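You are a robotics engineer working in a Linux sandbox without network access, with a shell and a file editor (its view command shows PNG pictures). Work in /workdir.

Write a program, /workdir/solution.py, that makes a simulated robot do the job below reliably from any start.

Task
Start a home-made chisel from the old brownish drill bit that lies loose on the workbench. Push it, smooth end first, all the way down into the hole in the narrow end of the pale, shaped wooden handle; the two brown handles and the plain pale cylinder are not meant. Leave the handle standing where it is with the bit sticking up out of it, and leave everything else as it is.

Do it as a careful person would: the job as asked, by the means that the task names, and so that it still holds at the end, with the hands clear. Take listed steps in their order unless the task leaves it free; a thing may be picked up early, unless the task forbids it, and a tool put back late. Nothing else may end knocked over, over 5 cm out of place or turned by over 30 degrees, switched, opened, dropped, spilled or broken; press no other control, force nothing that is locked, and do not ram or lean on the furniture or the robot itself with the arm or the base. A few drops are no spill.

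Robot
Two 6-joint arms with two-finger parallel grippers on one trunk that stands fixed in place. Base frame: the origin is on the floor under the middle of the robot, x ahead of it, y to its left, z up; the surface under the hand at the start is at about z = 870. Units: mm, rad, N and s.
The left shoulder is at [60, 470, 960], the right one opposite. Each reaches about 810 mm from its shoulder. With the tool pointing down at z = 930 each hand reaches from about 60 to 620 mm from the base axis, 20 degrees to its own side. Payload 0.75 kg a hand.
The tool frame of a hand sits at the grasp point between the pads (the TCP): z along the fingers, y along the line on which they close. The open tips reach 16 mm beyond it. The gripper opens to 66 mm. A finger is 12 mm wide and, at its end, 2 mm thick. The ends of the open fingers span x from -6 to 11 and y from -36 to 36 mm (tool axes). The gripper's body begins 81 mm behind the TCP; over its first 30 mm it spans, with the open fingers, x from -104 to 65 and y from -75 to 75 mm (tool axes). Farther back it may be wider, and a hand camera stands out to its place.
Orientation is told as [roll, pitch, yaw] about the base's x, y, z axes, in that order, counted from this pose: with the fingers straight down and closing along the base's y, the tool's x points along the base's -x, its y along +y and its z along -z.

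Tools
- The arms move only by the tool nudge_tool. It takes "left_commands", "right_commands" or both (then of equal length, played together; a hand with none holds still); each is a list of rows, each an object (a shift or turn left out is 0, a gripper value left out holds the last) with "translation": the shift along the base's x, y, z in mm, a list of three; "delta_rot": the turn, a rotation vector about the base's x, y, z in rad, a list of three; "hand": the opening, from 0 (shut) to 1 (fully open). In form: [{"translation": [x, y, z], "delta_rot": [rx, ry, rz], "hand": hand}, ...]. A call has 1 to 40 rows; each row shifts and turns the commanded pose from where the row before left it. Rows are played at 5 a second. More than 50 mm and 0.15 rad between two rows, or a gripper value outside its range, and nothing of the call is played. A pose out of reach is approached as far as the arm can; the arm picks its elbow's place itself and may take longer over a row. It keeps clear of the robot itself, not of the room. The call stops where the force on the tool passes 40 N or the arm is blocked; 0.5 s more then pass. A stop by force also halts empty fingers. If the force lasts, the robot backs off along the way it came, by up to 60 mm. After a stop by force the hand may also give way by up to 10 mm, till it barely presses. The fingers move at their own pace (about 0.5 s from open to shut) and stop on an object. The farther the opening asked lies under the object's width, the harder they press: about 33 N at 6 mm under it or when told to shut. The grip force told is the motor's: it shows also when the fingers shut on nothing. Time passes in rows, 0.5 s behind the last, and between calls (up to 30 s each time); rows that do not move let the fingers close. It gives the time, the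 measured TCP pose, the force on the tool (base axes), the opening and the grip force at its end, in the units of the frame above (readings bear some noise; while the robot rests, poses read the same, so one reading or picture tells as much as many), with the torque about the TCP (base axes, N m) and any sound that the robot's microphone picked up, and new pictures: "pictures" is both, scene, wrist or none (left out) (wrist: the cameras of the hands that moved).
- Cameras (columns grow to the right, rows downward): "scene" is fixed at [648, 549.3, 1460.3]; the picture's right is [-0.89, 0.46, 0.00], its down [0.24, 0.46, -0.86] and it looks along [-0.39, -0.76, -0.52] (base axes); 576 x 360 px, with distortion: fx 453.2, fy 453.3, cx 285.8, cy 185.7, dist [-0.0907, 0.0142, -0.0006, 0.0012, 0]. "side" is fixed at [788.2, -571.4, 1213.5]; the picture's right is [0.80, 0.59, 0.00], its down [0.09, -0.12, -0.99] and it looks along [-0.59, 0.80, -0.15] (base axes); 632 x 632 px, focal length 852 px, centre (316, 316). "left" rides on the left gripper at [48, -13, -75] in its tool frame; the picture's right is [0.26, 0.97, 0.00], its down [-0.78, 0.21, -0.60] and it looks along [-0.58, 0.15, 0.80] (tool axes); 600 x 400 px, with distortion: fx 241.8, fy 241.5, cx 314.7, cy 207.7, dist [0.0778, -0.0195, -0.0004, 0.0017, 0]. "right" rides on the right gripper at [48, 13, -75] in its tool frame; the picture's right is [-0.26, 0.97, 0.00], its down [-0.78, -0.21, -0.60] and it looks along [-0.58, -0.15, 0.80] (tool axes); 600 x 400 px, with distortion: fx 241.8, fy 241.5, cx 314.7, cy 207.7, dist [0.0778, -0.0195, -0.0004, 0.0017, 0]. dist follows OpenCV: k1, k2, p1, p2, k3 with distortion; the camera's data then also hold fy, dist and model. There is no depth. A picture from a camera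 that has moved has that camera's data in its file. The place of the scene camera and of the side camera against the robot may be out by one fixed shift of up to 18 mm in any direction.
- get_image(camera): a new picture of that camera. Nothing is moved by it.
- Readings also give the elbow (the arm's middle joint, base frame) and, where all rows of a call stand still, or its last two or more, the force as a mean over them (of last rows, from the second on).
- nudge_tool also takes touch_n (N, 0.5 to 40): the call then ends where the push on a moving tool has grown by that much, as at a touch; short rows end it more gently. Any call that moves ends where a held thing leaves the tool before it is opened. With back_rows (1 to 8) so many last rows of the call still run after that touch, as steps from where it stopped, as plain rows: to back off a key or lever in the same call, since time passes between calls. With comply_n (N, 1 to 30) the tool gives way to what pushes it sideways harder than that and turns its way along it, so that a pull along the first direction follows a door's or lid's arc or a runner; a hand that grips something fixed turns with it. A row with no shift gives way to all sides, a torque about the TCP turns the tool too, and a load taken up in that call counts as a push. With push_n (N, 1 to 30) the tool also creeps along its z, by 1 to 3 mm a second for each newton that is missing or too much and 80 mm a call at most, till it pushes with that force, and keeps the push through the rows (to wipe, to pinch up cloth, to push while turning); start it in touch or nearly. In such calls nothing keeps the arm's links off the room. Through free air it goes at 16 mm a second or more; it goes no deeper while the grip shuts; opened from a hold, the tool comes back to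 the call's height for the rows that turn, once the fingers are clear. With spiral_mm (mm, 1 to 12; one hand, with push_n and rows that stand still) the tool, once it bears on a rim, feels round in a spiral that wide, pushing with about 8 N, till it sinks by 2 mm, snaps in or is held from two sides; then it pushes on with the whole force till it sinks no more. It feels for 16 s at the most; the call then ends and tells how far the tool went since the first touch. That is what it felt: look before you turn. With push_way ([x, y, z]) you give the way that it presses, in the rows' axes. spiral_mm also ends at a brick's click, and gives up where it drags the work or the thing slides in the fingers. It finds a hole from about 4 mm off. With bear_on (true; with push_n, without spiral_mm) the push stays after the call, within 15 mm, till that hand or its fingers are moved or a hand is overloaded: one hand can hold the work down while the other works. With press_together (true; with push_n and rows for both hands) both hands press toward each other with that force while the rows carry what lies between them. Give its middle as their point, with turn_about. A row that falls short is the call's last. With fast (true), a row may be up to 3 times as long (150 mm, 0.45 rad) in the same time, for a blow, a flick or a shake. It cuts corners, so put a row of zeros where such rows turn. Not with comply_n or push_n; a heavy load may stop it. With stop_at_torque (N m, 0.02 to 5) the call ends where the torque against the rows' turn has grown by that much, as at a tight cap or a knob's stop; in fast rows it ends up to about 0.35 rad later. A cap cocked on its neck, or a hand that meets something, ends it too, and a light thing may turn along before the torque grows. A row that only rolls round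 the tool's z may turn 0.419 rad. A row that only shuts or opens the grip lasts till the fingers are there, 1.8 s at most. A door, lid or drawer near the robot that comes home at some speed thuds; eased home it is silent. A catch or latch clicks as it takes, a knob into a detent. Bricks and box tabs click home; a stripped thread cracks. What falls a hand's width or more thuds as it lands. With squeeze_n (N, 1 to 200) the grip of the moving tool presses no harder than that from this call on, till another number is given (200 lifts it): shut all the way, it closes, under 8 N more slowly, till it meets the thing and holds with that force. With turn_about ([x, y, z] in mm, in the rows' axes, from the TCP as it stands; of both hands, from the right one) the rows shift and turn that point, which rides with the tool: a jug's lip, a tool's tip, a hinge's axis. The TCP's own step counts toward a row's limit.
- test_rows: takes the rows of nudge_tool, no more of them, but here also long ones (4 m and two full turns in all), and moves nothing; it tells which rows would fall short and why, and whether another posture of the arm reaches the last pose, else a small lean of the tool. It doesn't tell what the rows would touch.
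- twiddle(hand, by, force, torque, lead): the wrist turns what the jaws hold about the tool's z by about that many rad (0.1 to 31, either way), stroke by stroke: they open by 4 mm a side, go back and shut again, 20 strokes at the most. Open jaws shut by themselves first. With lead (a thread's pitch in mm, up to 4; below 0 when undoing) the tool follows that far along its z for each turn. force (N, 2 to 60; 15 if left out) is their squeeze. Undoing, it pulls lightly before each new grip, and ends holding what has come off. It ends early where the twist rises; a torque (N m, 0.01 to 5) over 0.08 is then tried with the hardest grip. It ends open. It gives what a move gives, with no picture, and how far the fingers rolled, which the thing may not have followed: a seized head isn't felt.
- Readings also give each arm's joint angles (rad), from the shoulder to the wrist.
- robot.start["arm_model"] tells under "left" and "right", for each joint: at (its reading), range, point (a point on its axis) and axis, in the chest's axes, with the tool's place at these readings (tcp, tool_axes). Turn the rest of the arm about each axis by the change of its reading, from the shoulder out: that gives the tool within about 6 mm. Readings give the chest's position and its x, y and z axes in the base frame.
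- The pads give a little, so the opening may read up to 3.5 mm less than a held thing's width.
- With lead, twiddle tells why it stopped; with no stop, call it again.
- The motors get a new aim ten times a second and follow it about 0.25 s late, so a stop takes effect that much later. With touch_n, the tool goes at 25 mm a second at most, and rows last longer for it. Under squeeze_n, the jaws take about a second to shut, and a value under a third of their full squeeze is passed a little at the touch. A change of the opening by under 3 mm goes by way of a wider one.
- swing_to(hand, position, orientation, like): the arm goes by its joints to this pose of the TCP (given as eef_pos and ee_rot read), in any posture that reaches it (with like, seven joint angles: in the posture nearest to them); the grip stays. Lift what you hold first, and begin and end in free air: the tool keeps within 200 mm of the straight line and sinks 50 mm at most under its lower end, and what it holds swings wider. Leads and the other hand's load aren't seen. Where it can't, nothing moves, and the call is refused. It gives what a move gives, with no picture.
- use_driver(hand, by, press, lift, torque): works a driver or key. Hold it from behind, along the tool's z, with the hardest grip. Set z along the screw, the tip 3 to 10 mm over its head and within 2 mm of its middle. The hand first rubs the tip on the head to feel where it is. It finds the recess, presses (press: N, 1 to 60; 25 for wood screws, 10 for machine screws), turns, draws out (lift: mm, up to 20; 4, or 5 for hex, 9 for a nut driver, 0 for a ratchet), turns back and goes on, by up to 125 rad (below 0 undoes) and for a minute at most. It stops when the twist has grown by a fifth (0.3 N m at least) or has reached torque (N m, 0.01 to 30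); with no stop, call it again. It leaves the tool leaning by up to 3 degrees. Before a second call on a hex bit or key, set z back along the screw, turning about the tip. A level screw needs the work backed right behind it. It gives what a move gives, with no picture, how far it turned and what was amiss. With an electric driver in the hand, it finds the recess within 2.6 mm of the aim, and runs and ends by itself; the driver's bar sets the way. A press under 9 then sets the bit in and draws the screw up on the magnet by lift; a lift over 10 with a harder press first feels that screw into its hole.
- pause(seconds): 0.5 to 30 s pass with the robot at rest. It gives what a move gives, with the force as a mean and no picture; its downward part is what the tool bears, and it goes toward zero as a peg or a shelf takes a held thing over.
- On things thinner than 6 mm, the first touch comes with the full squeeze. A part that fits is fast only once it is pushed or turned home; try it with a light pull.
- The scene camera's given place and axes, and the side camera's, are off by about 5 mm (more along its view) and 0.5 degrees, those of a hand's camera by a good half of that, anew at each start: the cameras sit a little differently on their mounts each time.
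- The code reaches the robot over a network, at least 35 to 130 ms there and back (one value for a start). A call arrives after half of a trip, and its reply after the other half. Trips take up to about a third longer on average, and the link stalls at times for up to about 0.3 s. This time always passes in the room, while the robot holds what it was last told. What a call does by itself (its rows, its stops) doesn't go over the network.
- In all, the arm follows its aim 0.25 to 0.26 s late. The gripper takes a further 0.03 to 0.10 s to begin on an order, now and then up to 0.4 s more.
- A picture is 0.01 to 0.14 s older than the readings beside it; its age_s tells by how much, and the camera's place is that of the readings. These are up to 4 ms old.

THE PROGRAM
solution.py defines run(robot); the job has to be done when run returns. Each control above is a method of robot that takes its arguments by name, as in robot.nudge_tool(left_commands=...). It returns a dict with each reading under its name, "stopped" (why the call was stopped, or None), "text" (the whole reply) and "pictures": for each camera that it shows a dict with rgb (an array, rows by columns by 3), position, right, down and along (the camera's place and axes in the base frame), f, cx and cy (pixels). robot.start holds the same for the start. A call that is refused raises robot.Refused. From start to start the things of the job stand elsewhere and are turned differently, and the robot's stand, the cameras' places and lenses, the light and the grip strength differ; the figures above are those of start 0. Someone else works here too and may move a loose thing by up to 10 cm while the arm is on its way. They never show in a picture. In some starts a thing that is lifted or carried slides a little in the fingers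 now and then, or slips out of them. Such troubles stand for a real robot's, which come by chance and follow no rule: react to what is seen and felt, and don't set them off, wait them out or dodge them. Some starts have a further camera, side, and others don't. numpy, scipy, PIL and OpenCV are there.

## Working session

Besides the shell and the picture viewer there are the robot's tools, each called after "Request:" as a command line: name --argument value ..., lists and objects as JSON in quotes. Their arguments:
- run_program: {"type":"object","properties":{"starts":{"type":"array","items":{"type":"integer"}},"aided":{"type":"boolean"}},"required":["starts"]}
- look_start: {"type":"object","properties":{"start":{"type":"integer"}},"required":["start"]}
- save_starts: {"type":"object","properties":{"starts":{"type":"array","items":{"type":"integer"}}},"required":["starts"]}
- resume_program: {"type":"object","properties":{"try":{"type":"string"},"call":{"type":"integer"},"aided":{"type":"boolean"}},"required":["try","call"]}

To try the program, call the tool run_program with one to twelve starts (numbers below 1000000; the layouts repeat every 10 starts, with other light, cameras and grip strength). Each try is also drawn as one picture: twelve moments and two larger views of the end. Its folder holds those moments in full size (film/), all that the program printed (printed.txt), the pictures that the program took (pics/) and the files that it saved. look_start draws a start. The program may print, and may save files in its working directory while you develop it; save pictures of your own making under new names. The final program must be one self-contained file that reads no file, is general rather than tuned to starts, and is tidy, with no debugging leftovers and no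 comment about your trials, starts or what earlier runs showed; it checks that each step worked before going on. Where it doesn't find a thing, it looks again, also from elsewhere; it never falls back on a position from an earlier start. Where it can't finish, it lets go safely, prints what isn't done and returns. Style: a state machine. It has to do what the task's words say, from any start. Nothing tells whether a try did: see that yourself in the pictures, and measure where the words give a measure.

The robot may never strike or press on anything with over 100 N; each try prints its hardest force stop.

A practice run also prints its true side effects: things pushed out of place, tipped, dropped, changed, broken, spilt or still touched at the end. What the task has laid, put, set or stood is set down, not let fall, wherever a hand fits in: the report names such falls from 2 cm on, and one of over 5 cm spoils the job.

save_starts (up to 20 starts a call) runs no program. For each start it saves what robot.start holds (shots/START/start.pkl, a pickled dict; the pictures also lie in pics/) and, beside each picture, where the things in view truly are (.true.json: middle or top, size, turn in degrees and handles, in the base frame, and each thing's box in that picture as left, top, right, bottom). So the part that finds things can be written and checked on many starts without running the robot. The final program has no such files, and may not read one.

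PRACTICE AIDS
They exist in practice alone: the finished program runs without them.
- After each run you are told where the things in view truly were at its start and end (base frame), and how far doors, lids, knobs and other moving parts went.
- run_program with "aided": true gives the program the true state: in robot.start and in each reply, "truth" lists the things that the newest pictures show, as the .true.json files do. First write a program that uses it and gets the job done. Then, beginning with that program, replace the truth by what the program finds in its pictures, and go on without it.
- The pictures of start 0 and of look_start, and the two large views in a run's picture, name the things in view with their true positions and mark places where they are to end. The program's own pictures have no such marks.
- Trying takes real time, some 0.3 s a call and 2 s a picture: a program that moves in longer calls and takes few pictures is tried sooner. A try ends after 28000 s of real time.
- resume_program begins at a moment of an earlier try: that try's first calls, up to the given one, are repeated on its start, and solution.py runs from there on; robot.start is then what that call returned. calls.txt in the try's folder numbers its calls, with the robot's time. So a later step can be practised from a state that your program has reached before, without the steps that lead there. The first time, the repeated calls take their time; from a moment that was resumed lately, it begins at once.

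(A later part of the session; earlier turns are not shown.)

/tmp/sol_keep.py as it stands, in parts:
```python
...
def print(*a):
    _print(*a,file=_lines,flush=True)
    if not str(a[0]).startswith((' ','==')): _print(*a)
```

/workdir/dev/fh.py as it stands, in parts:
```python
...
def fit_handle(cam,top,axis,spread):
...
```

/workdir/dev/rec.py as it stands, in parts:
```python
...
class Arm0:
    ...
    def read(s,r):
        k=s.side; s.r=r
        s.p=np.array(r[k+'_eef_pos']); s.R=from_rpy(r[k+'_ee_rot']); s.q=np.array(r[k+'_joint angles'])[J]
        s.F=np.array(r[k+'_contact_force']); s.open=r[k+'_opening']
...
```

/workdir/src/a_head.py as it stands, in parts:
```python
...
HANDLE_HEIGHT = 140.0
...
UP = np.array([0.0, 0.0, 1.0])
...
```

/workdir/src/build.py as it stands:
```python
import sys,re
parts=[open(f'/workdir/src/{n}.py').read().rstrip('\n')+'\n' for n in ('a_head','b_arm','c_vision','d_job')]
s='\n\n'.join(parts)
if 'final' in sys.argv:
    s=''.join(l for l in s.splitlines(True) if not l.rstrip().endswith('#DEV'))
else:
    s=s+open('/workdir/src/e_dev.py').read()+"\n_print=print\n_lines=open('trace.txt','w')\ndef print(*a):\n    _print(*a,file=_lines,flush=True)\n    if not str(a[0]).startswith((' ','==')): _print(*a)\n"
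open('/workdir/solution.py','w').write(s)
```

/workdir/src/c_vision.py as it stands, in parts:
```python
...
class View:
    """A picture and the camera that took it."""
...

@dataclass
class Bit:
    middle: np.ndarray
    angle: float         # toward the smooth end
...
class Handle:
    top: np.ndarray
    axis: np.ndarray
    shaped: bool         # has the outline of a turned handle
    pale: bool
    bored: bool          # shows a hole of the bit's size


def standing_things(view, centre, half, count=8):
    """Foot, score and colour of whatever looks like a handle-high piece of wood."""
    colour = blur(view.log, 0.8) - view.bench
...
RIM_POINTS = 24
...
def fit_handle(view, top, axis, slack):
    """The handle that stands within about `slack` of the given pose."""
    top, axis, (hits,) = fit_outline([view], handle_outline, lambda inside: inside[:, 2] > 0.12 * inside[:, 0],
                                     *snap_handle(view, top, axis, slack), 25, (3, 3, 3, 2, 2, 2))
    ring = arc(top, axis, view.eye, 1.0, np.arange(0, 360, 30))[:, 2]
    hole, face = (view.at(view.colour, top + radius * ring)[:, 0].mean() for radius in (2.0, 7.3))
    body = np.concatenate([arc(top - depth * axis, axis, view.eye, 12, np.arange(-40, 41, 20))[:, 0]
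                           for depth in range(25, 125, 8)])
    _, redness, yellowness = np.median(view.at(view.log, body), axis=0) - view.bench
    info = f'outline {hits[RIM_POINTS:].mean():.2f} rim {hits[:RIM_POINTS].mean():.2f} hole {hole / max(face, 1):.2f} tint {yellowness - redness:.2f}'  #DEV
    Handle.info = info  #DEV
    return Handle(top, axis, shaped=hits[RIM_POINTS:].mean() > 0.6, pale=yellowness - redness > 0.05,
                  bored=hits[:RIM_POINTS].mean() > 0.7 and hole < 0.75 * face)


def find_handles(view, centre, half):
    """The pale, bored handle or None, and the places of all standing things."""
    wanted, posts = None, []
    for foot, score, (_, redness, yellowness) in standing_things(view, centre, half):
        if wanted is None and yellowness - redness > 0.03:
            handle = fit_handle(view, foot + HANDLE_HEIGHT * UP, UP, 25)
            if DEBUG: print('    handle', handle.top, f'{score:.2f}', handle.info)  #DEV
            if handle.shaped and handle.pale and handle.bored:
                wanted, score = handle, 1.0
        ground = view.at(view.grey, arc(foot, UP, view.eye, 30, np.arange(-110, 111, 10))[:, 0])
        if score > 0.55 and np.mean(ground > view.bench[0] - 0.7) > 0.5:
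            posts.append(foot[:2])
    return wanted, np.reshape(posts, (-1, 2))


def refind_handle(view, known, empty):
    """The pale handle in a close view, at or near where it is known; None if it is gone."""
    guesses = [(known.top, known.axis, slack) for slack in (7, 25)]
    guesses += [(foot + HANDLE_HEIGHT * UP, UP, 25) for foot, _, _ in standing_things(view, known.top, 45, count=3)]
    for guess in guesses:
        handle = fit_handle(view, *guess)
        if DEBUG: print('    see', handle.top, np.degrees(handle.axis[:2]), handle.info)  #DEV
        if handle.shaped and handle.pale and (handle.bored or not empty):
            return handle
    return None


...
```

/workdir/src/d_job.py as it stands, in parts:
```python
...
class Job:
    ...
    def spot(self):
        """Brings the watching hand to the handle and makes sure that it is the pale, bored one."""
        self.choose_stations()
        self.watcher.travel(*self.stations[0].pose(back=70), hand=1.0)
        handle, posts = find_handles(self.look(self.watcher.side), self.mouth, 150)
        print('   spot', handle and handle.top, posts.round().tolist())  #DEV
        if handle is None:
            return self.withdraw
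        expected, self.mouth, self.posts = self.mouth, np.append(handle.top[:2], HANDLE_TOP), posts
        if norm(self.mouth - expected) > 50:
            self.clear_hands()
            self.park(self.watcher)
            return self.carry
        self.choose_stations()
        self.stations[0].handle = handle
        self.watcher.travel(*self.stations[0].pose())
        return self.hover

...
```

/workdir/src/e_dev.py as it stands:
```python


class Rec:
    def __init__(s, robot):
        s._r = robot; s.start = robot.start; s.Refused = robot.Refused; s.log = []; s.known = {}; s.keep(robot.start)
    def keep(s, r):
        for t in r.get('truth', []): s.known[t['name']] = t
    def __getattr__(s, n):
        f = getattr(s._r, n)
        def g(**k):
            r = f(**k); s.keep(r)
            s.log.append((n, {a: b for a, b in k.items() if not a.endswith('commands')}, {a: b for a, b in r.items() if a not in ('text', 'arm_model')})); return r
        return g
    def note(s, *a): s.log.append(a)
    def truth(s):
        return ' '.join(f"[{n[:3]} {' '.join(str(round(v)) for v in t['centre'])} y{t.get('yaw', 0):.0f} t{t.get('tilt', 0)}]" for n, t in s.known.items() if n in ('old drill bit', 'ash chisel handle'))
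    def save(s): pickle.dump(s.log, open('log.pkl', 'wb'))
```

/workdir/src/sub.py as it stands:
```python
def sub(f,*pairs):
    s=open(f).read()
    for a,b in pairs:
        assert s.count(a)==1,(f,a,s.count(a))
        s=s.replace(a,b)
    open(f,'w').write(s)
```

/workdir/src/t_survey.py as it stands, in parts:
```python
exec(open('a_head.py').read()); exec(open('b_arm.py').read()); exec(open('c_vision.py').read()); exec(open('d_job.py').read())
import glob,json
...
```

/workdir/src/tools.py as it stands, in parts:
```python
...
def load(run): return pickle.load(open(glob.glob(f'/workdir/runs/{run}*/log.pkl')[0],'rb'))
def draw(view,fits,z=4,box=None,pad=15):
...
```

```bash
cd /workdir/src; awk '/== spot/{c++} c==1' ../runs/022_start33/trace.txt | head -40 | cut -c1-220; echo; grep -n -B3 -A12 "gripped" ../runs/022_start46/trace.txt | head -50 | cut -c1-220
```

```text
== spot t=65.6 cpu=14 [old 460 -6 1141 y-145 t88] [ash 555 -50 940 y-90 t0]
   stations hold -30 ['az 45 [  0  15 115] cost 3.3 sight 28', 'az 68 [-35.  22. 102.] cost 2.8 sight 63']
   right t=70.5 travel [ 422.6 -168.8 1102.1] err [-3.2 -1.1  2.9] q [37.  1. 98. 16. 26. 71.] lag [-2. -4.  4.  6.  4. -5.] F [2.2 0.5 7.8]
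    handle [ 603.3  -68.9 1034.2] 0.87 outline 0.61 rim 0.71 hole 0.73 tint 0.13
   spot [ 603.3  -68.9 1034.2] [[649.0, -57.0], [541.0, -57.0], [538.0, 15.0], [550.0, -135.0], [694.0, -39.0]]
   stations hold -25 ['az 68 [  0  15 115] cost 3.1 sight 50', 'az 70 [-35. -22. 102.] cost 2.9 sight 86']
   right t=74.7 travel [ 563.7 -164.4 1062.6] err [-0.7 -1.   3. ] q [19. 33. 64. 51. 52. 20.] lag [  0.   6.  10. -12.   4.  10.] F [-19.2  -4.6  -6.3]
== hover t=74.7 cpu=17 [old 460 -6 1139 y-150 t87] [ash 555 -50 940 y-90 t0]
   left t=78.0 travel [ 591.6  -63.5 1130.4] err [-0.2  0.9 -1.1] q [-52.  62.  28. 104.  27.  78.] lag [ -1.   2.  29.   7.   1. -12.] F [-9.1 10.8  2. ]
    see [ 604.4  -74.2 1030.9] [-10.1   3.3] outline 0.20 rim 0.38 hole 1.02 tint 0.14
    see [ 616.7  -85.3 1035.5] [-6.2 -3.4] outline 0.57 rim 0.33 hole 0.77 tint 0.15
    see [ 625.9  -80.1 1030. ] [-1.2 -0.2] outline 0.58 rim 0.38 hole 0.73 tint 0.14
    see [ 552.  -127.   989.3] [1.7 5. ] outline 0.94 rim 0.00 hole 1.03 tint 0.03
hover: the handle is not where it was
== withdraw t=85.0 cpu=18 [old 611 -60 1114 y-141 t87] [ash 555 -50 940 y-90 t0]
   right t=88.7 travel [ 542.2 -219.  1120. ] err [-2.2 -1.5  0.6] q [13. 25. 66. 50. 61. 21.] lag [ 1. 40. -1. -1.  4. -3.] F [19.3  5.5  4.3]
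   left t=90.9 travel [ 528.8  -32.9 1120.3] err [ 0.1 -1.  -7.1] q [-55.  46.  59. 124.  37.  54.] lag [  1.  53.  -1. -13.  -3.   8.] F [ 15.7 -20.3  -2.1]
   left t=102.9 travel [ 300.  400. 1150.] err [-4.2  0.8  5.1] q [-16.  -8.  80.  -0. 107. -16.] lag [-0. 26. -4.  3. -2.  9.] F [11.2 -5.   7.4]
   right t=107.7 travel [ 300. -400. 1150.] err [-3.4 -2.4  4.7] q [ 16.  -8.  80.  -0. 107.  16.] lag [-3. 25. -3.  1. -5. -1.] F [12.   2.5  8.4]
== survey t=107.7 cpu=19 [old 311 401 1144 y1 t28] [ash 555 -50 940 y-90 t0]
    bar [ 560.4 -201.1  874. ] 75 len 128.5 w 12.0 own -0.55 0.21 rough 0.029 0.010 ground -0.68 around 0.31 [0, 0]
    bar [561.3 -16.5 874. ] 70 len 94.5 w 15.0 own -0.55 0.09 rough 0.035 0.028 ground -0.90 around 0.39 [0, 0]
    bar [ 560.4 -201.   874. ] 75 len 129.0 w 12.0 own -0.55 0.21 rough 0.029 0.010 ground -0.68 around 0.31 [0, 0]
    bar [ 560.5 -201.2  874. ] 75 len 128.5 w 12.0 own -0.55 0.21 rough 0.030 0.010 ground -0.68 around 0.31 [0, 0]
    bar [242.  106.7 874. ] 89 len 87.0 w 17.5 own -1.35 0.39 rough 0.036 0.037 ground -1.04 around 1.08 [1, 1]
    handle [ 556.2  -74.9 1000.8] 0.84 outline 0.83 rim 1.00 hole 0.25 tint 0.14
    handle [ 550.6  -34.8 1015.8] 0.68 outline 0.53 rim 1.00 hole 0.15 tint 0.12
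    handle [ 551.3  -38.6 1017.5] 0.46 outline 0.52 rim 1.00 hole 0.15 tint 0.12
    handle [ 555.3   51.4 1014.8] 0.39 outline 0.52 rim 0.12 hole 0.15 tint -0.01
   stock None mouths [array([ 556.2,  -74.9, 1010. ])] posts [[567.0, 17.0], [561.0, -67.0], [675.0, -73.0], [564.0, -154.0]]
== carry t=107.7 cpu=23 [old 311 401 1144 y1 t28] [ash 555 -50 940 y-90 t0]
   left t=122.4 travel [ 441.1   -8.5 1155.4] err [-0.5  1.3  2.6] q [-61.  29.  80. 127.  40.  50.] lag [ -2.   4.  16. -10.   2.  -2.] F [-8.7 13.9 -2.9]

80-     press -0.9 [0.6 0.7 0.2] F [13.   8.  18.9] lag [ -2. -10.  -0.  -5.   5.  10.]
81-     press -0.9 [0.4 0.7 0.2] F [-19.3 -17.1  10.2] lag [ -2. -15.  -0.  -6.   6.   9.]
82-     press -0.9 [0.5 0.7 0.2] F [ 1.1  0.1 18.8] lag [ -2. -20.  -1.  -3.   7.   4.]
83:   gripped 6.2 [-3.4 -1.7  1.1] [old 496 -58 874 y101 t18] [ash 605 -50 940 y-90 t0]
84-pick: the bit has left the fingers
85-== withdraw t=74.3 cpu=26 [old 503 -81 874 y97 t106] [ash 605 -50 940 y-90 t0]
86-   STOP right stopped in row 2 (right hand): the held thing left the tool; the commanded pose is now the measured one [493.1 -97.6 953.8] [-20.8 -16.3  -5.5] [ 0.7  0.9  0.7  0.1  1.4 -1.1]
87-withdraw: stopped in row 2 (right hand): the held thing left the tool; the commanded pose is now the measured one
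88-== withdraw t=75.3 cpu=26 [old 507 -80 874 y97 t162] [ash 605 -50 940 y-90 t0]
89-   right t=78.2 travel [ 486.1 -109.9 1120. ] err [1.3 3.3 5. ] q [ 39.  31.  46.   5.  69. -62.] lag [  5.  59. -38.  -7.  20.   1.] F [14.7 12.7  6.7]
90-   right t=85.0 travel [ 300. -400. 1150.] err [-3.1 -3.1  3.1] q [ 16.  -8.  81.  -0. 106.  16.] lag [ -3.  24.   4.   3. -11.  -9.] F [11.3  3.3  7.1]
91-== survey t=85.0 cpu=26 [old 507 -80 874 y97 t162] [ash 605 -50 940 y-90 t0]
92-    bar [503.3 -88.8 874. ] 96 len 118.0 w 10.5 own -0.83 0.14 rough 0.063 0.017 ground -0.15 around 0.06 [0, 0]
93-    bar [ 596.2 -277.7  874. ] 84 len 110.5 w 16.0 own -0.70 0.26 rough 0.053 0.005 ground -0.44 around 0.29 [0, 1]
94-    handle [713.8 -95.4 989.4] 0.84 outline 0.53 rim 0.04 hole 1.04 tint 0.14
95-    handle [ 606.3 -166.5  982.1] 0.78 outline 0.63 rim 0.21 hole 0.93 tint 0.08
--
165-     press -0.8 [0.4 2.3 0.4] F [ 8.2 10.3 14.2] lag [  9.  -8. -15.   9. -10.   5.]
166-     press -0.9 [-0.2  2.2  0.3] F [-1.2  3.6 11.4] lag [ 12. -16.  -9.   8. -18.   5.]
167-     press -1.0 [-0.4  2.1  0.3] F [-3.9  2.2 10.9] lag [ 16. -24.  -5.   7. -23.   6.]
168:   gripped 6.3 [ -2.9 -11.6   0.7] [old 501 -82 874 y96 t130] [ash 605 -50 940 y-90 t0]
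169-   right t=153.7 travel [ 498.5 -125.5  946.8] err [-0.   0.9 -4.4] q [ 37.  49.  45.   3.  78. -59.] lag [ 2. 57.  8.  1. -1. -1.] F [-0.2 -0.3 -8.8]
170-   right t=156.0 travel [ 474.9 -150.6 1067.6] err [ 0.2 -0.  -1. ] q [ 36.  35.  46.   3.  84. -59.] lag [ 1. 46. 17. -2. -7. -1.] F [ 0.7  2.3 -7.6]
171-== carry t=156.0 cpu=44 [old 475 -114 1056 y96 t123] [ash 605 -50 940 y-90 t0]
172-   right t=161.7 travel [ 486.3  -91.5 1158.8] err [-1.5  0.2  0.4] q [ 54.  21.  81. -91.  39. -82.] lag [ 4. 42. -2. 14.  1.  2.] F [ 9.8 17.3  0.9]
173-== spot t=161.7 cpu=44 [old 491 -81 1127 y-147 t92] [ash 605 -50 940 y-90 t0]
174-   stations hold 15 ['az -58 [  0 -15 115] cost 3.2 sight -41', 'az -58 [-45.  22. 127.] cost 3.6 sight -71']
175-   left t=167.3 travel [ 504.4   63.7 1102.1] err [-2.2  1.   2. ] q [-37.  28.  65. -28.  37. -55.] lag [ 1.  2. 17. 14. 10. -7.] F [-13.1  10.9  -3.3]
176-    handle [ 605.3  -50.3 1028.9] 0.84 outline 0.98 rim 0.79 hole 0.46 tint 0.14
177-   spot [ 605.3  -50.3 1028.9] [[621.0, -66.0], [747.0, -63.0], [642.0, -168.0], [672.0, -207.0], [660.0, -96.0]]
178-   stations hold 18 ['az -58 [  0 -15 115] cost 8.8 sight -41', 'az -70 [-35.  22. 102.] cost 5.1 sight -86']
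179-   left t=170.7 travel [ 549.7   36.9 1062.6] err [-1.8  1.3  2. ] q [-36.  40.  54. -30.  37. -53.] lag [-2.  1. 21.  7.  7. -9.] F [-17.8  10.9  -3.8]
180-== hover t=170.7 cpu=47 [old 491 -83 1127 y-139 t92] [ash 605 -50 940 y-90 t0]
```

```bash
cd /workdir/src; cat tools.py t_see.py t_posts.py | head -70; ls -la ../runs/022_start33/log.pkl; awk '/== enter/{c++} c>=1' ../runs/022_start36/trace.txt | head -48 | cut -c1-200
```

```text
import os; os.chdir('/workdir/src')
for f in ('a_head','b_arm','c_vision','d_job'): exec(open(f+'.py').read())
import glob,sys
def load(run): return pickle.load(open(glob.glob(f'/workdir/runs/{run}*/log.pkl')[0],'rb'))
def draw(view,fits,z=4,box=None,pad=15):
    im=cv2.resize(view.picture['rgb'][...,::-1],None,fx=z,fy=z,interpolation=cv2.INTER_CUBIC)
    for uv,n,off,good in fits:
        for p,m,o,g in zip(uv,n,off,good):
            if not np.isfinite(p).all(): continue
            a=(p+.5)*z-.5; e=(p+o*m+.5)*z-.5
            cv2.circle(im,tuple(np.round(a*16).astype(int)),16,(255,0,0),-1,cv2.LINE_AA,4)
            if g>0.3: cv2.circle(im,tuple(np.round(e*16).astype(int)),16,(0,0,255),-1,cv2.LINE_AA,4)
    if box is None:
        uv=np.concatenate([f[0] for f in fits]); box=(np.maximum(np.nanmin(uv,0)-pad,0),np.nanmax(uv,0)+pad)
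    lo,hi=np.array(box)*z
    return im[int(lo[1]):int(hi[1]),int(lo[0]):int(hi[0])]
def hcat(ims):
    h=max(i.shape[0] for i in ims); return np.hstack([np.pad(i,((0,h-i.shape[0]),(0,4),(0,0))) for i in ims])
def vcat(ims):
    w=max(i.shape[1] for i in ims); return np.vstack([np.pad(i,((0,4),(0,w-i.shape[1]),(0,0))) for i in ims])
def measures(run):
    sees=[]
    for e in load(run):
        if e[0]=='see': sees.append(e)
        if e[0]=='measure': yield sees[-2:],e[1:]
def upright(view,im):
    d=view.project(np.array([0,0,10.]))-view.project(np.zeros(3))
    if abs(d[0])>abs(d[1]): im=np.rot90(im,1 if d[0]>0 else -1)
    return im
exec(open('/workdir/src/tools.py').read())
ims=[]
for arg in sys.argv[1:]:
    run,k=arg.split(':')
    e=[e for e in load(run) if e[0]=='see'][int(k)]
    v=View(e[1]); h=fit_handle(v,e[2],e[3],2); print(h.top,np.degrees(h.axis[:2]),h.info)
    ims+= [cv2.resize(e[1]['rgb'][...,::-1],None,fx=1.2,fy=1.2),draw(v,[v.fit],3)]
cv2.imwrite('/workdir/view/a.png',vcat([hcat(ims[i:i+2]) for i in range(0,len(ims),2)]))
exec(open('tools.py').read())
import json
DEBUG=False
L=load('014_start0'); print([k for k in next(e for e in L if e[0]=='nudge_tool')[2]])
rows=[]
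for s in (4,6,7,11,16,17):
    d=pickle.load(open(f'../shots/{s}/start.pkl','rb'))
    th={t['name']:t for f in glob.glob(f'../shots/{s}/pics/*.true.json') for t in json.load(open(f))['things']}
    a=np.array(th['ash chisel handle']['centre'][:2]); T=a+np.array([[0,0],[5,80],[5,-80],[115,0]])
    o=[]
    for k,p in d['pictures'].items():
        if k=='side': continue
        v=View(p); r=[]
        for foot,score,col in standing_things(v,WORK_CENTRE,300):
            if score<0.55 or not v.at(v.grey,foot[None])[0]>0: continue
            dd=np.linalg.norm(T-foot[:2],axis=1)
            m=np.mean(v.at(v.grey,arc(foot,UP,v.eye,30,np.arange(-110,111,10))[:,0])>v.bench[0]-0.7)
            r.append((f"{'AWCP'[dd.argmin()]}" if dd.min()<40 else f'?{foot[:2].astype(int)}')+f'{score:.2f}/{m:.2f}')
        o.append(k[:2]+': '+' '.join(r))
    print(s,' | '.join(o))
-rw-r--r-- 1 agent agent 22926326 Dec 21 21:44 ../runs/022_start33/log.pkl
== enter t=136.4 cpu=27 [old 606 -49 1084 y-36 t91] [ash 605 -50 940 y-90 t0]
     sink 3.5 [ 0.7  0.2 14.3] lag [ 2.  3.  2. 11. -1. -3.]
     sink 3.5 [ 0.1 -0.2  5.6] lag [ 2.  3.  1. 13. -1. -8.]
     sink 3.5 [0.4 0.4 3.8] lag [ 2.  4.  1.  7. -1. -2.]
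     sink 3.5 [0.5 0.3 3.3] lag [ 2.  6.  1. -2.  1.  7.]
     sink 3.5 [-0.5 -0.3  0. ] lag [ 2.  8.  3.  6. -2. -0.]
     sink 3.5 [0.1 0.2 1.6] lag [ 1.  6.  1.  8. -6. -8.]
     press 1.4 [ 0.1 -0.8  0. ] F [2.1 0.7 5.6] lag [ 1.  6.  3.  3. -1. -2.]
     press 5.6 [ 0.5 -0.6  0. ] F [-4.8 -4.4  2. ] lag [ 0.  7.  2.  9.  0. -5.]
     press 7.0 [-0.1 -0.   0. ] F [1.1 1.4 5. ] lag [ 0.  5.  3.  0. -1.  4.]
     press 10.2 [-0.2 -0.1  0. ] F [2.3 2.2 5.1] lag [ 0.  4.  4.  6. -1. -0.]
== seat t=145.2 cpu=27 [old 604 -50 1055 y-82 t90] [ash 605 -50 940 y-90 t0]
    see [ 608.1  -50.  1021.3] [0.4 2.4] outline 0.90 rim 0.71 hole 0.70 tint 0.14
     press 14.7 [0.1 1.3 0. ] F [-0.5 -1.5  5. ] lag [-1.  5.  7. -8. -8. 12.]
     press 16.9 [0.2 0.6 0. ] F [2.7 1.5 5.7] lag [-0.  7.  3. -5. -9.  6.]
     press 19.4 [ 0.8 -0.3  0. ] F [2.2 0.9 5.7] lag [-1.  9. -0. -5. -6.  6.]
     press 21.7 [ 0.5 -0.6  0. ] F [2.1 0.8 3.7] lag [ -0.   9.  -7.  16.  -3. -15.]
     press 24.7 [-0.1 -0.6  0. ] F [2.7 3.  4.9] lag [ -0.   8.  -6.  23.  -2. -18.]
     press 27.4 [-0.1 -0.   0. ] F [ 1.  -0.3  4.8] lag [ -0.   7.  -7.  30.  -3. -23.]
     press 30.9 [0.1 0.5 0. ] F [2.2 0.8 5.7] lag [-0.  9. -5. 11. -1. -4.]
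     press 34.9 [-0.4  0.4  0. ] F [4.2 1.4 4.9] lag [ 0. 10. -1.  1.  0. -0.]
     press 36.7 [-0.8  0.1  0. ] F [1.5 2.9 4.5] lag [ 1.  6.  1.  4. -1. -5.]
     press 39.4 [-0.6  1.   0. ] F [0.  1.  5.3] lag [  2.   5.  -0.   9.  -6. -11.]
     press 39.5 [0.1 0.5 0. ] F [2.6 2.5 6.7] lag [ 2.  3. -3.  3. -6. -5.]
     press 39.7 [ 0.3 -0.4  0. ] F [2.6 1.8 7.4] lag [  2.   3.  -4. -10.   2.   9.]
     press 40.2 [ 0.3 -0.7  0. ] F [1.8 4.3 8. ] lag [  2.   2.  -4. -21.   8.  18.]
     press 41.3 [-0.   0.5  0. ] F [3.4 3.8 7.9] lag [  2.   1.  -8. -19.   7.  13.]
     press 41.4 [-0.   0.3  0. ] F [2.4 2.9 8.8] lag [  3.  -2. -13. -10.   6.   2.]
     press 41.5 [-0.2  0.6  0. ] F [ 8.6  7.9 11.8] lag [  3.  -5. -14. -19.   4.   8.]
     press 43.1 [-0.5 -0.6  0. ] F [ 9.1  8.1 11.8] lag [  2.  -9.  -9. -23.   3.  13.]
     press 43.2 [-0.4 -0.9  0. ] F [ 3.8  3.4 13.6] lag [  1. -15.  -8. -18.   2.  12.]
     press 45.0 [-0.4 -0.8  0. ] F [-3.9 -5.1 11.3] lag [  1. -19.  -4. -18.   4.   9.]
     press 49.5 [-0.2 -0.   0. ] F [-7.9 -8.2 10.9] lag [  3. -18.  -6.  -4.   5.  -7.]
     press 49.8 [0.4 1.  0. ] F [ 4.1  3.7 14.2] lag [  4. -17. -14.  -0.   5. -13.]
     press 51.7 [0.3 0.2 0. ] F [ 5.1  6.  14.6] lag [  3. -17. -13. -15.   7.   4.]
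   depth 51.57741718977593 [old 604 -49 1025 y-137 t90] [ash 605 -50 940 y-91 t0]
== release t=170.8 cpu=27 [old 604 -49 1025 y-137 t90] [ash 605 -50 940 y-91 t0]
   right t=181.5 travel [ 529.8  -79.1 1071.2] err [-1.4 -0.2 -2.2] q [  51.   32.   81. -108.   38.  -62.] lag [ 0. 46.  3.  3. -1.  0.] F [13.3 14.1 -2.1]
== check t=181.5 cpu=28 [old 604 -51 1025 y-27 t90] [ash 605 -50 940 y-91 t0]
    see [ 608.2  -49.  1021.8] [0.4 2.5] outline 0.88 rim 0.92 hole 0.70 tint 0.13
    stands 0.43
   left t=187.8 travel [ 556.2   97.2 1133.2] err [-1.4  0.2 -0.5] q [ -28.   32.   58.  -48.   41. -125.] lag [ -2.  44.  -4.  14.   4. -13.] F [ 20.4 -11.    4.8]
   right t=189.6 travel [ 460.8  -97.3 1120. ] err [-1.7 -1.2 -0.6] q [ 57.  19.  90. -99.  43. -70.] lag [ 2. 42.  2. -1.  3. 11.] F [11.9 13.5 -1.3]
Done: the bit is seated in the pale handle.
```

```bash
cd /workdir/src; awk '/== enter/{c++} c>=1' ../runs/022_start33/trace.txt | grep -v "see \|travel\|crept" | head -70 | cut -c1-200
```

```text
== enter t=197.4 cpu=30 [old 554 -52 1079 y31 t91] [ash 555 -50 940 y-90 t0]
     sink 3.5 [-1.  -2.2 11.5] lag [-2.  7.  4. -2. -6. -4.]
     sink 3.5 [0.1 0.5 5. ] lag [-3.  8.  4. -4. -0. -5.]
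     sink 3.5 [0.4 0.8 2. ] lag [-3. 10.  4. -7.  4. -4.]
     sink 3.5 [-0.5 -0.1 -1. ] lag [ -3.  11.   5. -12.  -1.   4.]
     sink 3.5 [0.9 0.4 0.4] lag [-0.  9.  6. -8. -8.  6.]
     sink 3.5 [0.9 0.9 0.2] lag [ 1.  9.  6. -8. -8.  9.]
     sink 3.5 [0.8 0.5 0.5] lag [ 2. 10.  6. -6. -3.  0.]
     sink 3.5 [ 0.3  1.3 -0.6] lag [  2.  11.   6. -12.  -0.  10.]
     press -0.2 [-0.4 -0.3  0. ] F [-0.6  0.2  3.8] lag [  1.   8.   0. -15.  -1.  10.]
     press 0.3 [-0.8 -0.9  0. ] F [0.4 0.1 5.5] lag [ 0.  7. -3. -9. -1.  1.]
     press 0.5 [-1.3 -1.3  0. ] F [ 7.5 -8.9  6.1] lag [-1.  6. -3.  4. -0. -6.]
     press 0.6 [-1.3 -1.   0. ] F [ 6.2 -9.2  7. ] lag [ -2.   5.  -3.  17.   1. -10.]
     press 0.5 [-0.7 -0.   0. ] F [ 2.5 -4.9  8.2] lag [ -3.   0.  -2.  23.   2. -17.]
== missed t=208.4 cpu=30 [old 554 -51 1067 y-43 t91] [ash 555 -50 940 y-90 t0]
     lift [-1.1 -1.3 25.3] lag [ -1.  49.  18. -10.  -3.  -2.]
== align t=210.8 cpu=30 [old 553 -51 1092 y-47 t90] [ash 555 -50 940 y-90 t0]
     sink 19.0 [-0.2 -0.6 27. ] lag [  0.   3.  19.   1.  -7. -11.]
     sink 19.0 [ 0.2 -0.1 20.6] lag [  1.   2.  19.   4.  -8. -13.]
     sink 19.0 [ 0.7  0.4 17.9] lag [ 1.  6. 15. -1. -6. -9.]
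    shank 1.79 prior [ 1.4  0.6 15.2] rough [ 0.4  0.6 15.7] fit [1.13, 0.52, 15.77] tilt [-0.1 -0.3] ['1.00/0.98', '1.00/0.97']
    mouth [ 546.2  -60.1 1005.9] surprise [-0.2 -0.1  0.5] along [0.987, -0.051, 0.153] [old 556 -50 1082 y36 t90] [ash 555 -50 940 y-90 t0]
     sink 19.0 [ 1.1  0.7 15.2] lag [ 2. 15.  6. -8. -3.  2.]
     sink 19.0 [ 0.7  0.2 13.7] lag [ 2. 19.  4. -5. -0.  3.]
    shank 1.78 prior [-0.1 -1.3 21.9] rough [-1.1 -1.8 22.4] fit [-0.09, -1.48, 22.15] tilt [ 0.4 -0.4] ['1.00/0.98', '0.89/0.95']
    mouth [ 546.   -59.7 1005.8] surprise [ 0.1 -0.2  0.2] along [0.987, -0.048, 0.156] [old 555 -52 1088 y101 t90] [ash 555 -50 940 y-90 t0]
== enter t=256.6 cpu=33 [old 555 -52 1088 y101 t90] [ash 555 -50 940 y-90 t0]
     sink 3.5 [-0.7 -2.   7.1] lag [ -4.  12.  -6. -13.  -1.   8.]
     sink 3.5 [-0.4 -0.4  0.7] lag [-4. 13. -1. -9. -5.  4.]
     sink 3.5 [-0.   0.7 -0.1] lag [ -2.   9.   5.  -8. -11.   5.]
     sink 3.5 [0.8 1.9 0.9] lag [-0.  5. 12. -4. -7.  1.]
     sink 3.5 [1.1 1.9 0.3] lag [ 2.  5. 14. -5. -2. -0.]
     sink 3.5 [1.1 0.6 0.5] lag [  2.  10.   5. -11.   3.  10.]
     sink 3.5 [ 0.4 -1.7  0.7] lag [ 2. 14. -1. -6. -1.  5.]
     sink 3.5 [ 0.2 -1.8  0.2] lag [ 2. 18. -2. 12. -4. -3.]
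     press 0.1 [-0.   0.6  0. ] F [ 11.  -16.4   5.1] lag [ 3. 14. -1. 16. -4.  4.]
     press -0.2 [0.1 1.2 0. ] F [ 5.5 -6.7  5.1] lag [ 3. 11. -3. 14.  1.  8.]
     press -0.2 [0.1 1.4 0. ] F [  6.3 -10.8   6.3] lag [ 3.  7. -2. 15.  7.  4.]
     press -0.1 [-0.   1.2  0. ] F [0.2 1.9 6.2] lag [ 4.  3. -2. 14. 11.  2.]
     press 0.1 [-0.3 -0.2  0. ] F [  8.7 -15.9   8.5] lag [ 4. -0. -3. 17.  9.  2.]
== missed t=267.9 cpu=33 [old 554 -50 1067 y19 t91] [ash 555 -51 940 y-90 t1]
     lift [-0.9 -1.6 26.7] lag [ -0.  48.  19.  -3.  -3. -10.]
== align t=270.3 cpu=33 [old 554 -51 1093 y-30 t91] [ash 555 -50 940 y-90 t0]
     sink 19.0 [-0.2  0.1 26.6] lag [ -0.   8.  18.   1.  -2. -14.]
     sink 19.0 [-0.1  0.5 25.6] lag [-1.  2. 16.  2. -2. -9.]
     sink 19.0 [ 0.1 -0.1 20.3] lag [-1.  3. 13.  3. -0. -2.]
    shank 1.82 prior [ 0.7 -0.2 14.4] rough [ 0.7 -0.2 14.4] fit [1.3, 0.0, 14.41] tilt [-0.2 -0.5] ['0.89/1.00', '1.00/0.97']
    mouth [ 546.3  -59.9 1005.7] surprise [0.6 0.2 0.1] along [0.988, -0.046, 0.148] [old 556 -51 1081 y38 t90] [ash 555 -50 940 y-90 t0]
     sink 19.0 [ 0.8 -0.7 14.2] lag [ 1. 14.  6. -4. -6. -2.]
     sink 19.0 [ 0.1 -0.5 11.9] lag [ 1. 19.  3. -7. -5. -1.]
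     lift [-1.2 -0.8 17.7] lag [-1. 54. 15. -7. -4.  3.]
    shank 1.76 prior [-0.8 -0.7 29.1] rough [-1.8 -1.2 29.6] fit [-0.8, -0.8, 28.9] tilt [-0.  -0.3] ['1.00/0.97', '0.89/0.97']
    mouth [ 545.9  -59.2 1005.8] surprise [-0.  -0.1 -0.2] along [0.987, -0.04, 0.156] [old 554 -50 1096 y-60 t90] [ash 555 -50 940 y-90 t0]
== enter t=324.7 cpu=36 [old 554 -50 1096 y-60 t90] [ash 555 -50 940 y-90 t0]
     sink 3.5 [-0.3 -1.4 13.5] lag [-2.  3.  7. -4. -8. -4.]
     sink 3.5 [ 0.8 -0.6  5.2] lag [-2.  5.  5.  0. -9. -5.]
     sink 3.5 [0.9 1.2 1.5] lag [-1.  6.  9. -0. -8. -1.]
     sink 3.5 [ 0.6 -0.3  2.4] lag [-1.  4. 10.  3. -6. -9.]
     press 0.8 [0.5 0.6 0. ] F [-1.4  3.4  4.5] lag [-1.  5.  9. -1. -3. -7.]
     press 3.9 [1.  0.7 0. ] F [-0.4  2.6  4.6] lag [ -0.   8.   3. -10.  -1.   7.]
     press 8.0 [-0.3  0.3  0. ] F [ 2.4 -5.4  3.1] lag [-0.  6. 10. -6. -2.  3.]
     press 9.0 [-0.2 -0.3  0. ] F [ 1.  -0.5  4.5] lag [ 0.  2. 10. -8. -7.  6.]
== seat t=332.0 cpu=36 [old 555 -50 1058 y-50 t90] [ash 555 -50 940 y-90 t0]
     press 12.7 [ 0.3 -0.8  0. ] F [-1.   1.4  4.6] lag [ 1.  5.  8. -2. -8.  1.]
     press 15.5 [0.8 0.7 0. ] F [ 2.5 -2.9  4.3] lag [ 2.  7.  7.  3. -4. -6.]
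     press 18.0 [-0.3  0.1  0. ] F [ 3.5 -2.   4.2] lag [ 1.  6.  6. -0. -2. -4.]
     press 22.0 [0.2 0.  0. ] F [0.1 1.  3.9] lag [  0.   8.   3. -11.  -2.   5.]
     press 23.7 [-0.6 -0.6  0. ] F [ 1.7 -2.7  5.1] lag [ -1.   5.   1. -17.  -5.   8.]
     press 26.5 [-1.  -1.2  0. ] F [ 2.4 -2.6  4.4] lag [ -3.   6.   1. -11.  -4.   6.]
     press 30.7 [-0.6 -0.4  0. ] F [ 1.  -1.1  4.4] lag [-2.  7.  7.  2. -2. -6.]
```

```bash
cd /workdir/src; cat > t_spot.py <<'EOF'
exec(open('/workdir/src/tools.py').read())
import re
def spots(run):
    "pictures taken in spot with the expected mouth"
    L=load(run); out=[]; held=0
    for i,e in enumerate(L):
        if e[0]=='get_image' and e[1]['camera'] in('left','right') and i>3 and L[i-2][0]=='held' :
            out.append(e)
        elif e[0]=='get_image' and e[1]['camera'] in('left','right') and i>3 and L[i-3][0]=='held' and L[i-1][0]=='nudge_tool' and L[i-2][0]=='nudge_tool' and not (i+1<len(L) and L[i+1][0]=='held'):
            out.append(e)
    return [e[2]['pictures'][e[1]['camera']] for e in out if not any(x[0]=='held' and x[1] is e[2]['pictures'][e[1]['camera']] for x in L)]
if __name__=='__main__':
    p=spots('022_start33')[0]; v=View(p)
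    for foot,score,col in standing_things(v,np.array([555,-55.]),150):
        h=fit_handle(v,foot+HANDLE_HEIGHT*UP,UP,25); print(foot,round(score,2),col.round(2).tolist(),h.top,h.info)
    h=fit_handle(v,np.array([649,-57,1010.]),UP,25)
    cv2.imwrite('/workdir/view/a.png',draw(v,[v.fit],2,box=((0,0),(600,400))))
EOF
python3 t_spot.py
```

```text
[645. -58. 870.] 0.87 [-0.26, 0.09, 0.22] [ 602.1  -69.5 1034.8] outline 0.61 rim 0.75 hole 0.73 tint 0.13
[540. -58. 870.] 0.85 [-0.27, 0.1, 0.24] [550.6 -47.7 992.6] outline 0.98 rim 1.00 hole 0.42 tint 0.14
[540.  17. 870.] 0.84 [-1.01, 0.22, 0.15] [557.7  37.  985.2] outline 0.96 rim 0.88 hole 0.39 tint -0.05
[ 552. -133.  870.] 0.77 [-0.59, 0.2, 0.22] [ 561.3 -127.6  994.4] outline 0.96 rim 0.00 hole 1.02 tint 0.03
[690. -40. 870.] 0.63 [-0.25, 0.09, 0.21] [ 662.1  -41.6 1004.1] outline 0.54 rim 0.38 hole 0.83 tint 0.13
[582. -31. 870.] 0.46 [-0.22, 0.09, 0.21] [ 591.5  -19.2 1008.4] outline 0.44 rim 0.54 hole 0.53 tint 0.13
[576.  50. 870.] 0.45 [-1.02, 0.22, 0.15] [591.9  66.9 989.1] outline 0.29 rim 0.21 hole 1.14 tint -0.07
[ 600. -121.  870.] 0.43 [-0.54, 0.16, 0.2] [ 621.   -85.9 1008.7] outline 0.21 rim 0.29 hole 0.55 tint 0.13
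```

View /workdir/view/a.png

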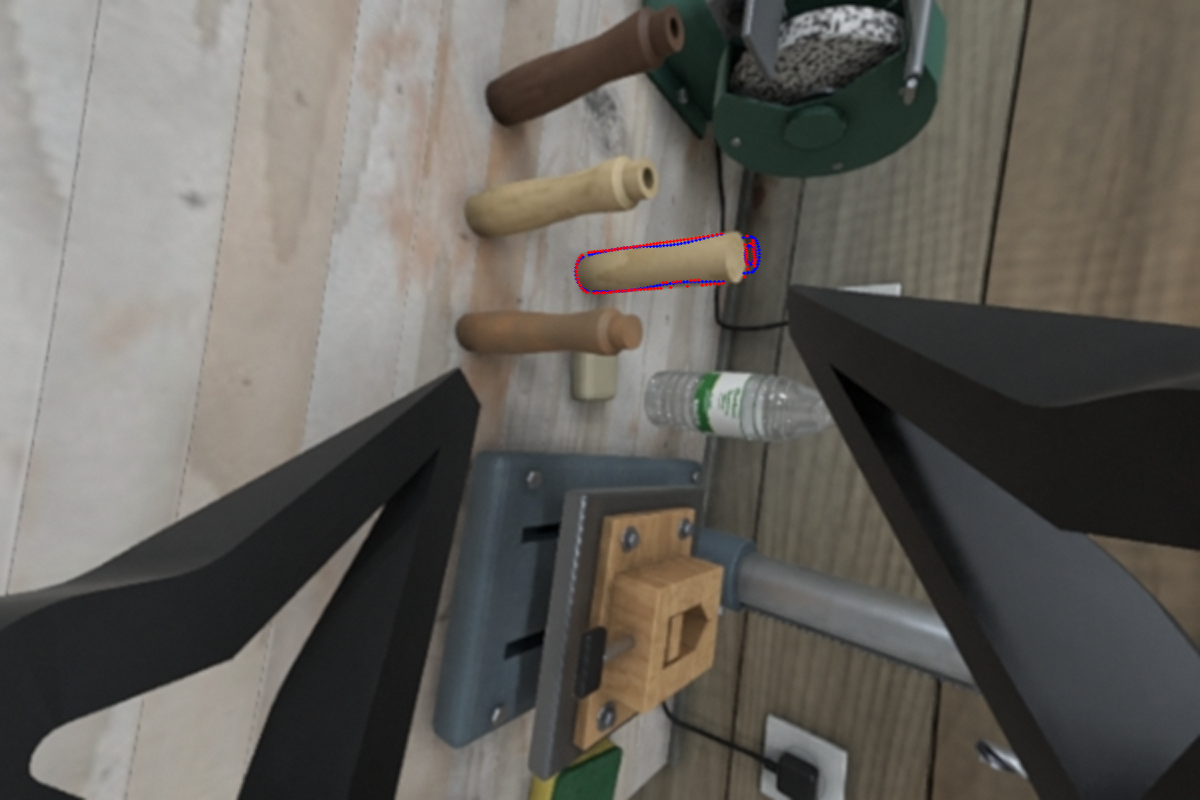

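```bash
cd /workdir/src; cat > /tmp/e3.py <<'EOF'
from sub import sub
sub('c_vision.py',
('''    shaped: bool         # has the outline of a turned handle
''','''    fit: float           # the share of a turned handle's outline that it shows
'''),
('''    bored: bool          # shows a hole of the bit's size
''','''    bored: bool          # shows a hole of the bit's size

    def is_meant(self, empty=True):
        return self.fit > 0.65 and self.pale and (self.bored or not empty)
'''),
('shaped=hits[RIM_POINTS:].mean() > 0.6,','fit=hits[RIM_POINTS:].mean(),'),
('''    wanted, posts = None, []
''','''    handles, posts = [], []
'''),
('''        if wanted is None and yellowness - redness > 0.03:
''','''        if yellowness - redness > 0.03 and not any(handle.fit > 0.85 for handle in handles):
'''),
('''            if handle.shaped and handle.pale and handle.bored:
                wanted, score = handle, 1.0
''','''            if handle.is_meant():
                handles.append(handle)
                score = 1.0
'''),
('''    return wanted, np.reshape(posts, (-1, 2))
''','''    return max(handles, key=lambda handle: handle.fit, default=None), np.reshape(posts, (-1, 2))
'''),
('''        if handle.shaped and handle.pale and (handle.bored or not empty):
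''','''        if handle.is_meant(empty):
'''))
EOF
PYTHONPATH=. python3 /tmp/e3.py; grep -n shaped *.py; cat ../runs/0{16,17,21,22}_*/trace.txt | python3 -c "
import sys,re,collections
H=collections.Counter();S=collections.Counter()
for l in sys.stdin:
    m=re.match(r'    (handle|see) .*outline ([\d.]+) rim ([\d.]+) hole ([\d.]+) tint ([-\d.]+)',l)
    if m:
        o,r,h,t=map(float,m.groups()[1:])
        if t>0.05 and r>0.7 and h<0.75: (H if m[1]=='handle' else S)[int(o*20)/20]+=1
print(sorted(H.items()));print(sorted(S.items()))
"; cat t_all.py
```

```text
[(0.35, 1), (0.4, 1), (0.45, 1), (0.5, 12), (0.55, 1), (0.6, 6), (0.65, 5), (0.7, 14), (0.75, 8), (0.8, 18), (0.85, 24), (0.9, 14), (0.95, 35), (1.0, 5)]
[(0.85, 24), (0.9, 63), (0.95, 112), (1.0, 10)]
exec(open('/workdir/src/tools.py').read())
import io,contextlib,re
def truths(run):
    L=load(run); known={}; sees=[]
    for e in L:
        if e[0]=='see': sees.append(e)
        elif e[0]=='measure': yield sees[-2:],e[1:],dict(known)
        elif len(e)==3 and isinstance(e[2],dict):
            for t in e[2].get('truth',[]): known[t['name']]=t
def cases(pats):
    for pat in pats:
        for d in sorted(glob.glob(f'/workdir/runs/{pat}*')):
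            run=d.split('/')[-1]
            for k,(sees,(tip,axis,slack),tr) in enumerate(truths(run)):
                f=f'/tmp/case_{run}_{k}.pkl'
                if not os.path.exists(f):
                    pickle.dump(([(s[1],s[2],s[3]) for s in sees],tip,axis,slack,tr),open(f,'wb'))
                yield run,k,pickle.load(open(f,'rb'))
if __name__=='__main__':
  for run,k,(sees,tip,axis,slack,tr) in cases(sys.argv[1:]):
    V=[View(pic).from_handle(Handle(top,ax,1,1,1,None)) for pic,top,ax in sees]
    o=io.StringIO()
    with contextlib.redirect_stdout(o): r=find_shank(V,tip,axis,slack)
    t=''
    if 'old drill bit' in tr:
        b=tr['old drill bit']; a=np.array(tr['ash chisel handle']['centre'])+[0,0,70]
        y,ti=math.radians(b['yaw']),math.radians(b['tilt']); d=np.array([math.cos(y)*math.cos(ti),math.sin(y)*math.cos(ti),-math.sin(ti)])
        t=f"true {np.array(b['centre'])+57*d-a} {-np.degrees(d[:2])}"
    s=o.getvalue().strip()
    print(run[1:],k,s[6:10],'p',tip.round().astype(int),s[s.index('fit'):].replace("'",''),t,'' if r else 'NONE')
```

```bash
cd /workdir/src; cat ../runs/0{16,17,21,22}_*/trace.txt | grep -B1 "^   spot" | grep -o "outline.*" | sort | awk '{printf "%s/%s/%s ",$2,$4,$6}'; echo; cat t_survey.py; cat ../runs/0{16,17,21,22}_*/trace.txt | grep "^    see" | grep -o "outline.*" | awk '$2>0.8{print $4,$6}' | sort -k2 -n | tail -30 | tr '\n' ';'
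```

```text
0.61/0.71/0.73 0.88/1.00/0.50 0.89/1.00/0.54 0.89/1.00/0.57 0.91/1.00/0.38 0.94/1.00/0.41 0.95/1.00/0.39 0.95/1.00/0.49 0.96/0.75/0.56 0.96/1.00/0.34 0.96/1.00/0.38 0.96/1.00/0.38 0.96/1.00/0.38 0.96/1.00/0.38 0.96/1.00/0.39 0.96/1.00/0.39 0.96/1.00/0.41 0.96/1.00/0.42 0.96/1.00/0.47 0.96/1.00/0.49 0.97/1.00/0.35 0.98/0.79/0.46 0.98/1.00/0.41 0.98/1.00/0.42 0.98/1.00/0.52 0.99/0.92/0.44 0.99/1.00/0.38 0.99/1.00/0.38 0.99/1.00/0.44 1.00/0.75/0.36 
exec(open('a_head.py').read()); exec(open('b_arm.py').read()); exec(open('c_vision.py').read()); exec(open('d_job.py').read())
import glob,json
DEBUG=False
for s in range(20):
    d=pickle.load(open(f'../shots/{s}/start.pkl','rb'))
    th={t['name']:t for f in glob.glob(f'../shots/{s}/pics/*.true.json') for t in json.load(open(f))['things']}
    a=np.array(th['ash chisel handle']['centre'][:2]); b=th['old drill bit']; t0=time.time(); o=[]
    for k,p in d['pictures'].items():
        S=Sight.of(View(p))
        o.append(k[:2]+':'+(f" b{(S.bit.middle-b['centre'])[:2].round().astype(int)}{(math.degrees(S.bit.angle)-b['yaw']+180)%360-180:.0f}c{S.bit.clarity:.0f}" if S.bit else '')+(f" h{(S.handle.top[:2]-a).round().astype(int)}" if S.handle else '')+f' p{len(S.posts)}')
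    print(s,' | '.join(o),f'{time.time()-t0:.1f}s')
0.79 0.66;0.83 0.66;0.88 0.66;0.88 0.66;0.67 0.67;0.83 0.67;0.62 0.68;0.79 0.69;0.71 0.70;0.75 0.70;0.75 0.70;0.92 0.70;0.79 0.71;0.83 0.71;0.83 0.71;0.67 0.72;0.75 0.72;0.83 0.73;0.75 0.74;0.79 0.76;0.83 0.76;0.67 0.78;0.79 0.79;0.04 0.81;0.38 1.01;0.33 1.02;0.00 1.03;0.33 1.03;0.38 1.04;0.33 1.05;
```

```bash
cd /workdir/src; cat > /tmp/e4.py <<'EOF'
from sub import sub
sub('c_vision.py',
('''    def is_meant(self, empty=True):
        return self.fit > 0.65 and self.pale and (self.bored or not empty)
''','''    def is_meant(self, least_fit, empty=True):
        return self.fit > least_fit and self.pale and (self.bored or not empty)
'''),
('''@dataclass
class Handle:
''','''FAR_FIT, CLOSE_FIT = 0.6, 0.75


@dataclass
class Handle:
'''),
('def find_handles(view, centre, half):','def find_handles(view, centre, half, least_fit=FAR_FIT):'),
('handle.is_meant():','handle.is_meant(least_fit):'),
('handle.is_meant(empty):','handle.is_meant(CLOSE_FIT, empty):'))
sub('d_job.py',
('self.mouth, 150)','self.mouth, 150, CLOSE_FIT)'),
('''        if handle is None:
            return self.withdraw
''','''        if handle is None:
            self.shunned.append(self.stations[0].sight)
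            return self.withdraw
'''))
EOF
PYTHONPATH=. python3 /tmp/e4.py; sed -i 's/Handle(top,ax,1,1,1,None)/Handle(top,ax,1,1,1)/' t_all.py; python3 t_survey.py
```

```text
0 sc: b[-13 -10]2c10 p4 | ri: b[ 13 -18]1c12 h[19 -9] p5 | le: b[10  2]2c6 p4 | si: b[-9  8]-0c8 p0 9.1s
1 sc: b[-7 -1]0c9 h[ -3 -13] p6 | ri: h[10 38] p5 | le: b[21 16]2c10 p0 | si: b[-2  6]0c7 p0 7.2s
2 sc: h[ 6 -3] p4 | ri: b[ -2 -19]4c14 p1 | le: b[0 5]-1c11 p3 | si: b[15 16]1c14 h[6 7] p8 6.1s
3 sc: b[ 3 -6]-1c6 h[  3 -14] p5 | ri: h[ 26 -26] p6 | le: b[ 8 -6]-2c12 p2 | si: b[ -9 -31]1c10 p2 10.5s
4 sc: b[ 0 -2]-1c7 p4 | ri: h[ 16 -36] p5 | le: b[ 10 -15]1c11 h[ 16 -12] p5 | si: b[ 3 15]-1c7 h[5 7] p2 9.6s
5 sc: b[5 7]0c4 p4 | ri: h[6 7] p6 | le: b[-11 -33]0c10 p0 | si: b[-16  30]0c12 p2 7.8s
6 sc: h[ 0 21] p5 | ri: p4 | le: p4 | si: b[ 2 -2]-1c10 h[  0 -11] p3 8.8s
7 sc: b[-9 25]1c7 h[-5 14] p4 | ri: h[-9  3] p4 | le: b[13 -1]1c10 h[13  6] p3 | si: b[ -8 -17]2c14 p2 8.6s
8 sc: h[ -9 -15] p5 | ri: b[ 10 -16]0c11 h[ 20 -11] p5 | le: b[-8  5]2c8 p3 | si: b[ 5 -6]-2c10 h[ 13 -36] p7 8.9s
9 sc: b[2 3]-1c6 p5 | ri: p0 | le: b[ -7 -19]-2c6 p3 | si: b[-3 -3]-0c7 p4 8.0s
10 sc: b[-11  -6]0c4 h[-14  -4] p4 | ri: h[ 16 -11] p6 | le: b[16  0]2c7 p3 | si: b[-3  1]-1c6 h[-2  4] p0 10.1s
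11 sc: b[ 8 17]-0c5 h[ 3 10] p6 | ri: p0 | le: h[ 68 -12] p5 | si: b[4 1]0c18 h[  8 -17] p6 11.0s
12 sc: b[10  6]1c5 p3 | ri: b[  3 -17]4c12 p1 | le: p0 | si: b[ -6 -27]2c4 p1 7.3s
13 sc: b[-1 -1]0c13 h[-4  7] p4 | ri: h[ 23 -21] p5 | le: b[11 -4]-2c10 p1 | si: b[-5 22]0c11 h[-4 19] p0 9.5s
14 sc: b[ 6 -3]-0c3 p6 | ri: h[ 12 -38] p3 | le: b[ 17 -13]2c10 p1 | si: b[ 1 12]1c10 h[1 3] p5 8.8s
15 sc: b[  2 -13]-1c4 h[ -5 -24] p5 | ri: h[10  7] p4 | le: b[-12 -29]0c6 p3 | si: b[-6  8]0c6 h[-6 14] p0 9.0s
16 sc: b[-13  22]-1c5 h[-11  22] p5 | ri: p3 | le: p2 | si: b[ 1 -9]-1c11 h[ 2 -4] p3 10.1s
17 sc: b[14  0]1c7 h[ 13 -15] p5 | ri: b[-12 -12]1c11 h[-1  0] p3 | le: p4 | si: b[4 2]0c12 h[4 0] p5 7.7s
18 sc: h[-2 -1] p5 | ri: b[10 -9]0c15 h[19 -7] p6 | le: b[-10   3]2c10 p0 | si: b[ 1 24]1c7 h[4 9] p2 8.4s
19 sc: b[-7 -6]-0c5 h[-5 -5] p5 | ri: h[-12  11] p5 | le: b[ -9 -19]-2c10 p3 | si: b[ 16 -25]0c6 h[ 25 -36] p8 10.6s
```

```bash
cd /workdir/src; python3 - <<'EOF'
import glob,re
for d in sorted(glob.glob('/workdir/runs/0[12]*/trace.txt')):
    P=[];A=set()
    picked=False
    for l in open(d):
        m=re.match(r'== (\w+).*\[old (-?\d+) (-?\d+) (\d+)',l)
        if m and not picked:
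            P.append((int(m[2]),int(m[3])))
            picked=m[1]=='pick'
        m=re.match(r'== .*\[ash (-?\d+) (-?\d+)',l)
        if m: A.add((round(int(m[1])/5)*5,round(int(m[2])/5)*5))
    if len(set(P))>1 or len(A)>1: print(d,sorted(set(P)),A)
EOF
cat ../runs/022_start33/printed.txt | head; python3 build.py final; python3 -m pyflakes ../solution.py 2>&1 | head; wc ../solution.py; awk 'length>120' ../solution.py
```

```text
hover: the handle is not where it was
Done: the bit is seated in the pale handle.
python3.13: No module named pyflakes
 1314  7320 59655 ../solution.py
    return np.where(found, offsets, 0), found * contrast[i, k] ** 2 / (contrast[i, k] ** 2 + 0.04 ** 2), colours[i, k - 5]
            step = np.linalg.solve(slopes.T * trust @ slopes + stiffness, slopes.T @ (trust * offsets) - stiffness @ change)
        scores.append((outline_match(view, outline[CAP_POINTS:], span) + 0.3 * outline_match(view, outline[:CAP_POINTS], span)
    match = max(outline_match(view, limbs(np.zeros(3), rot(tilt * unit(view.eye)) @ UP, view.eye, heights, BIT_RADIUS), 1).max()
```

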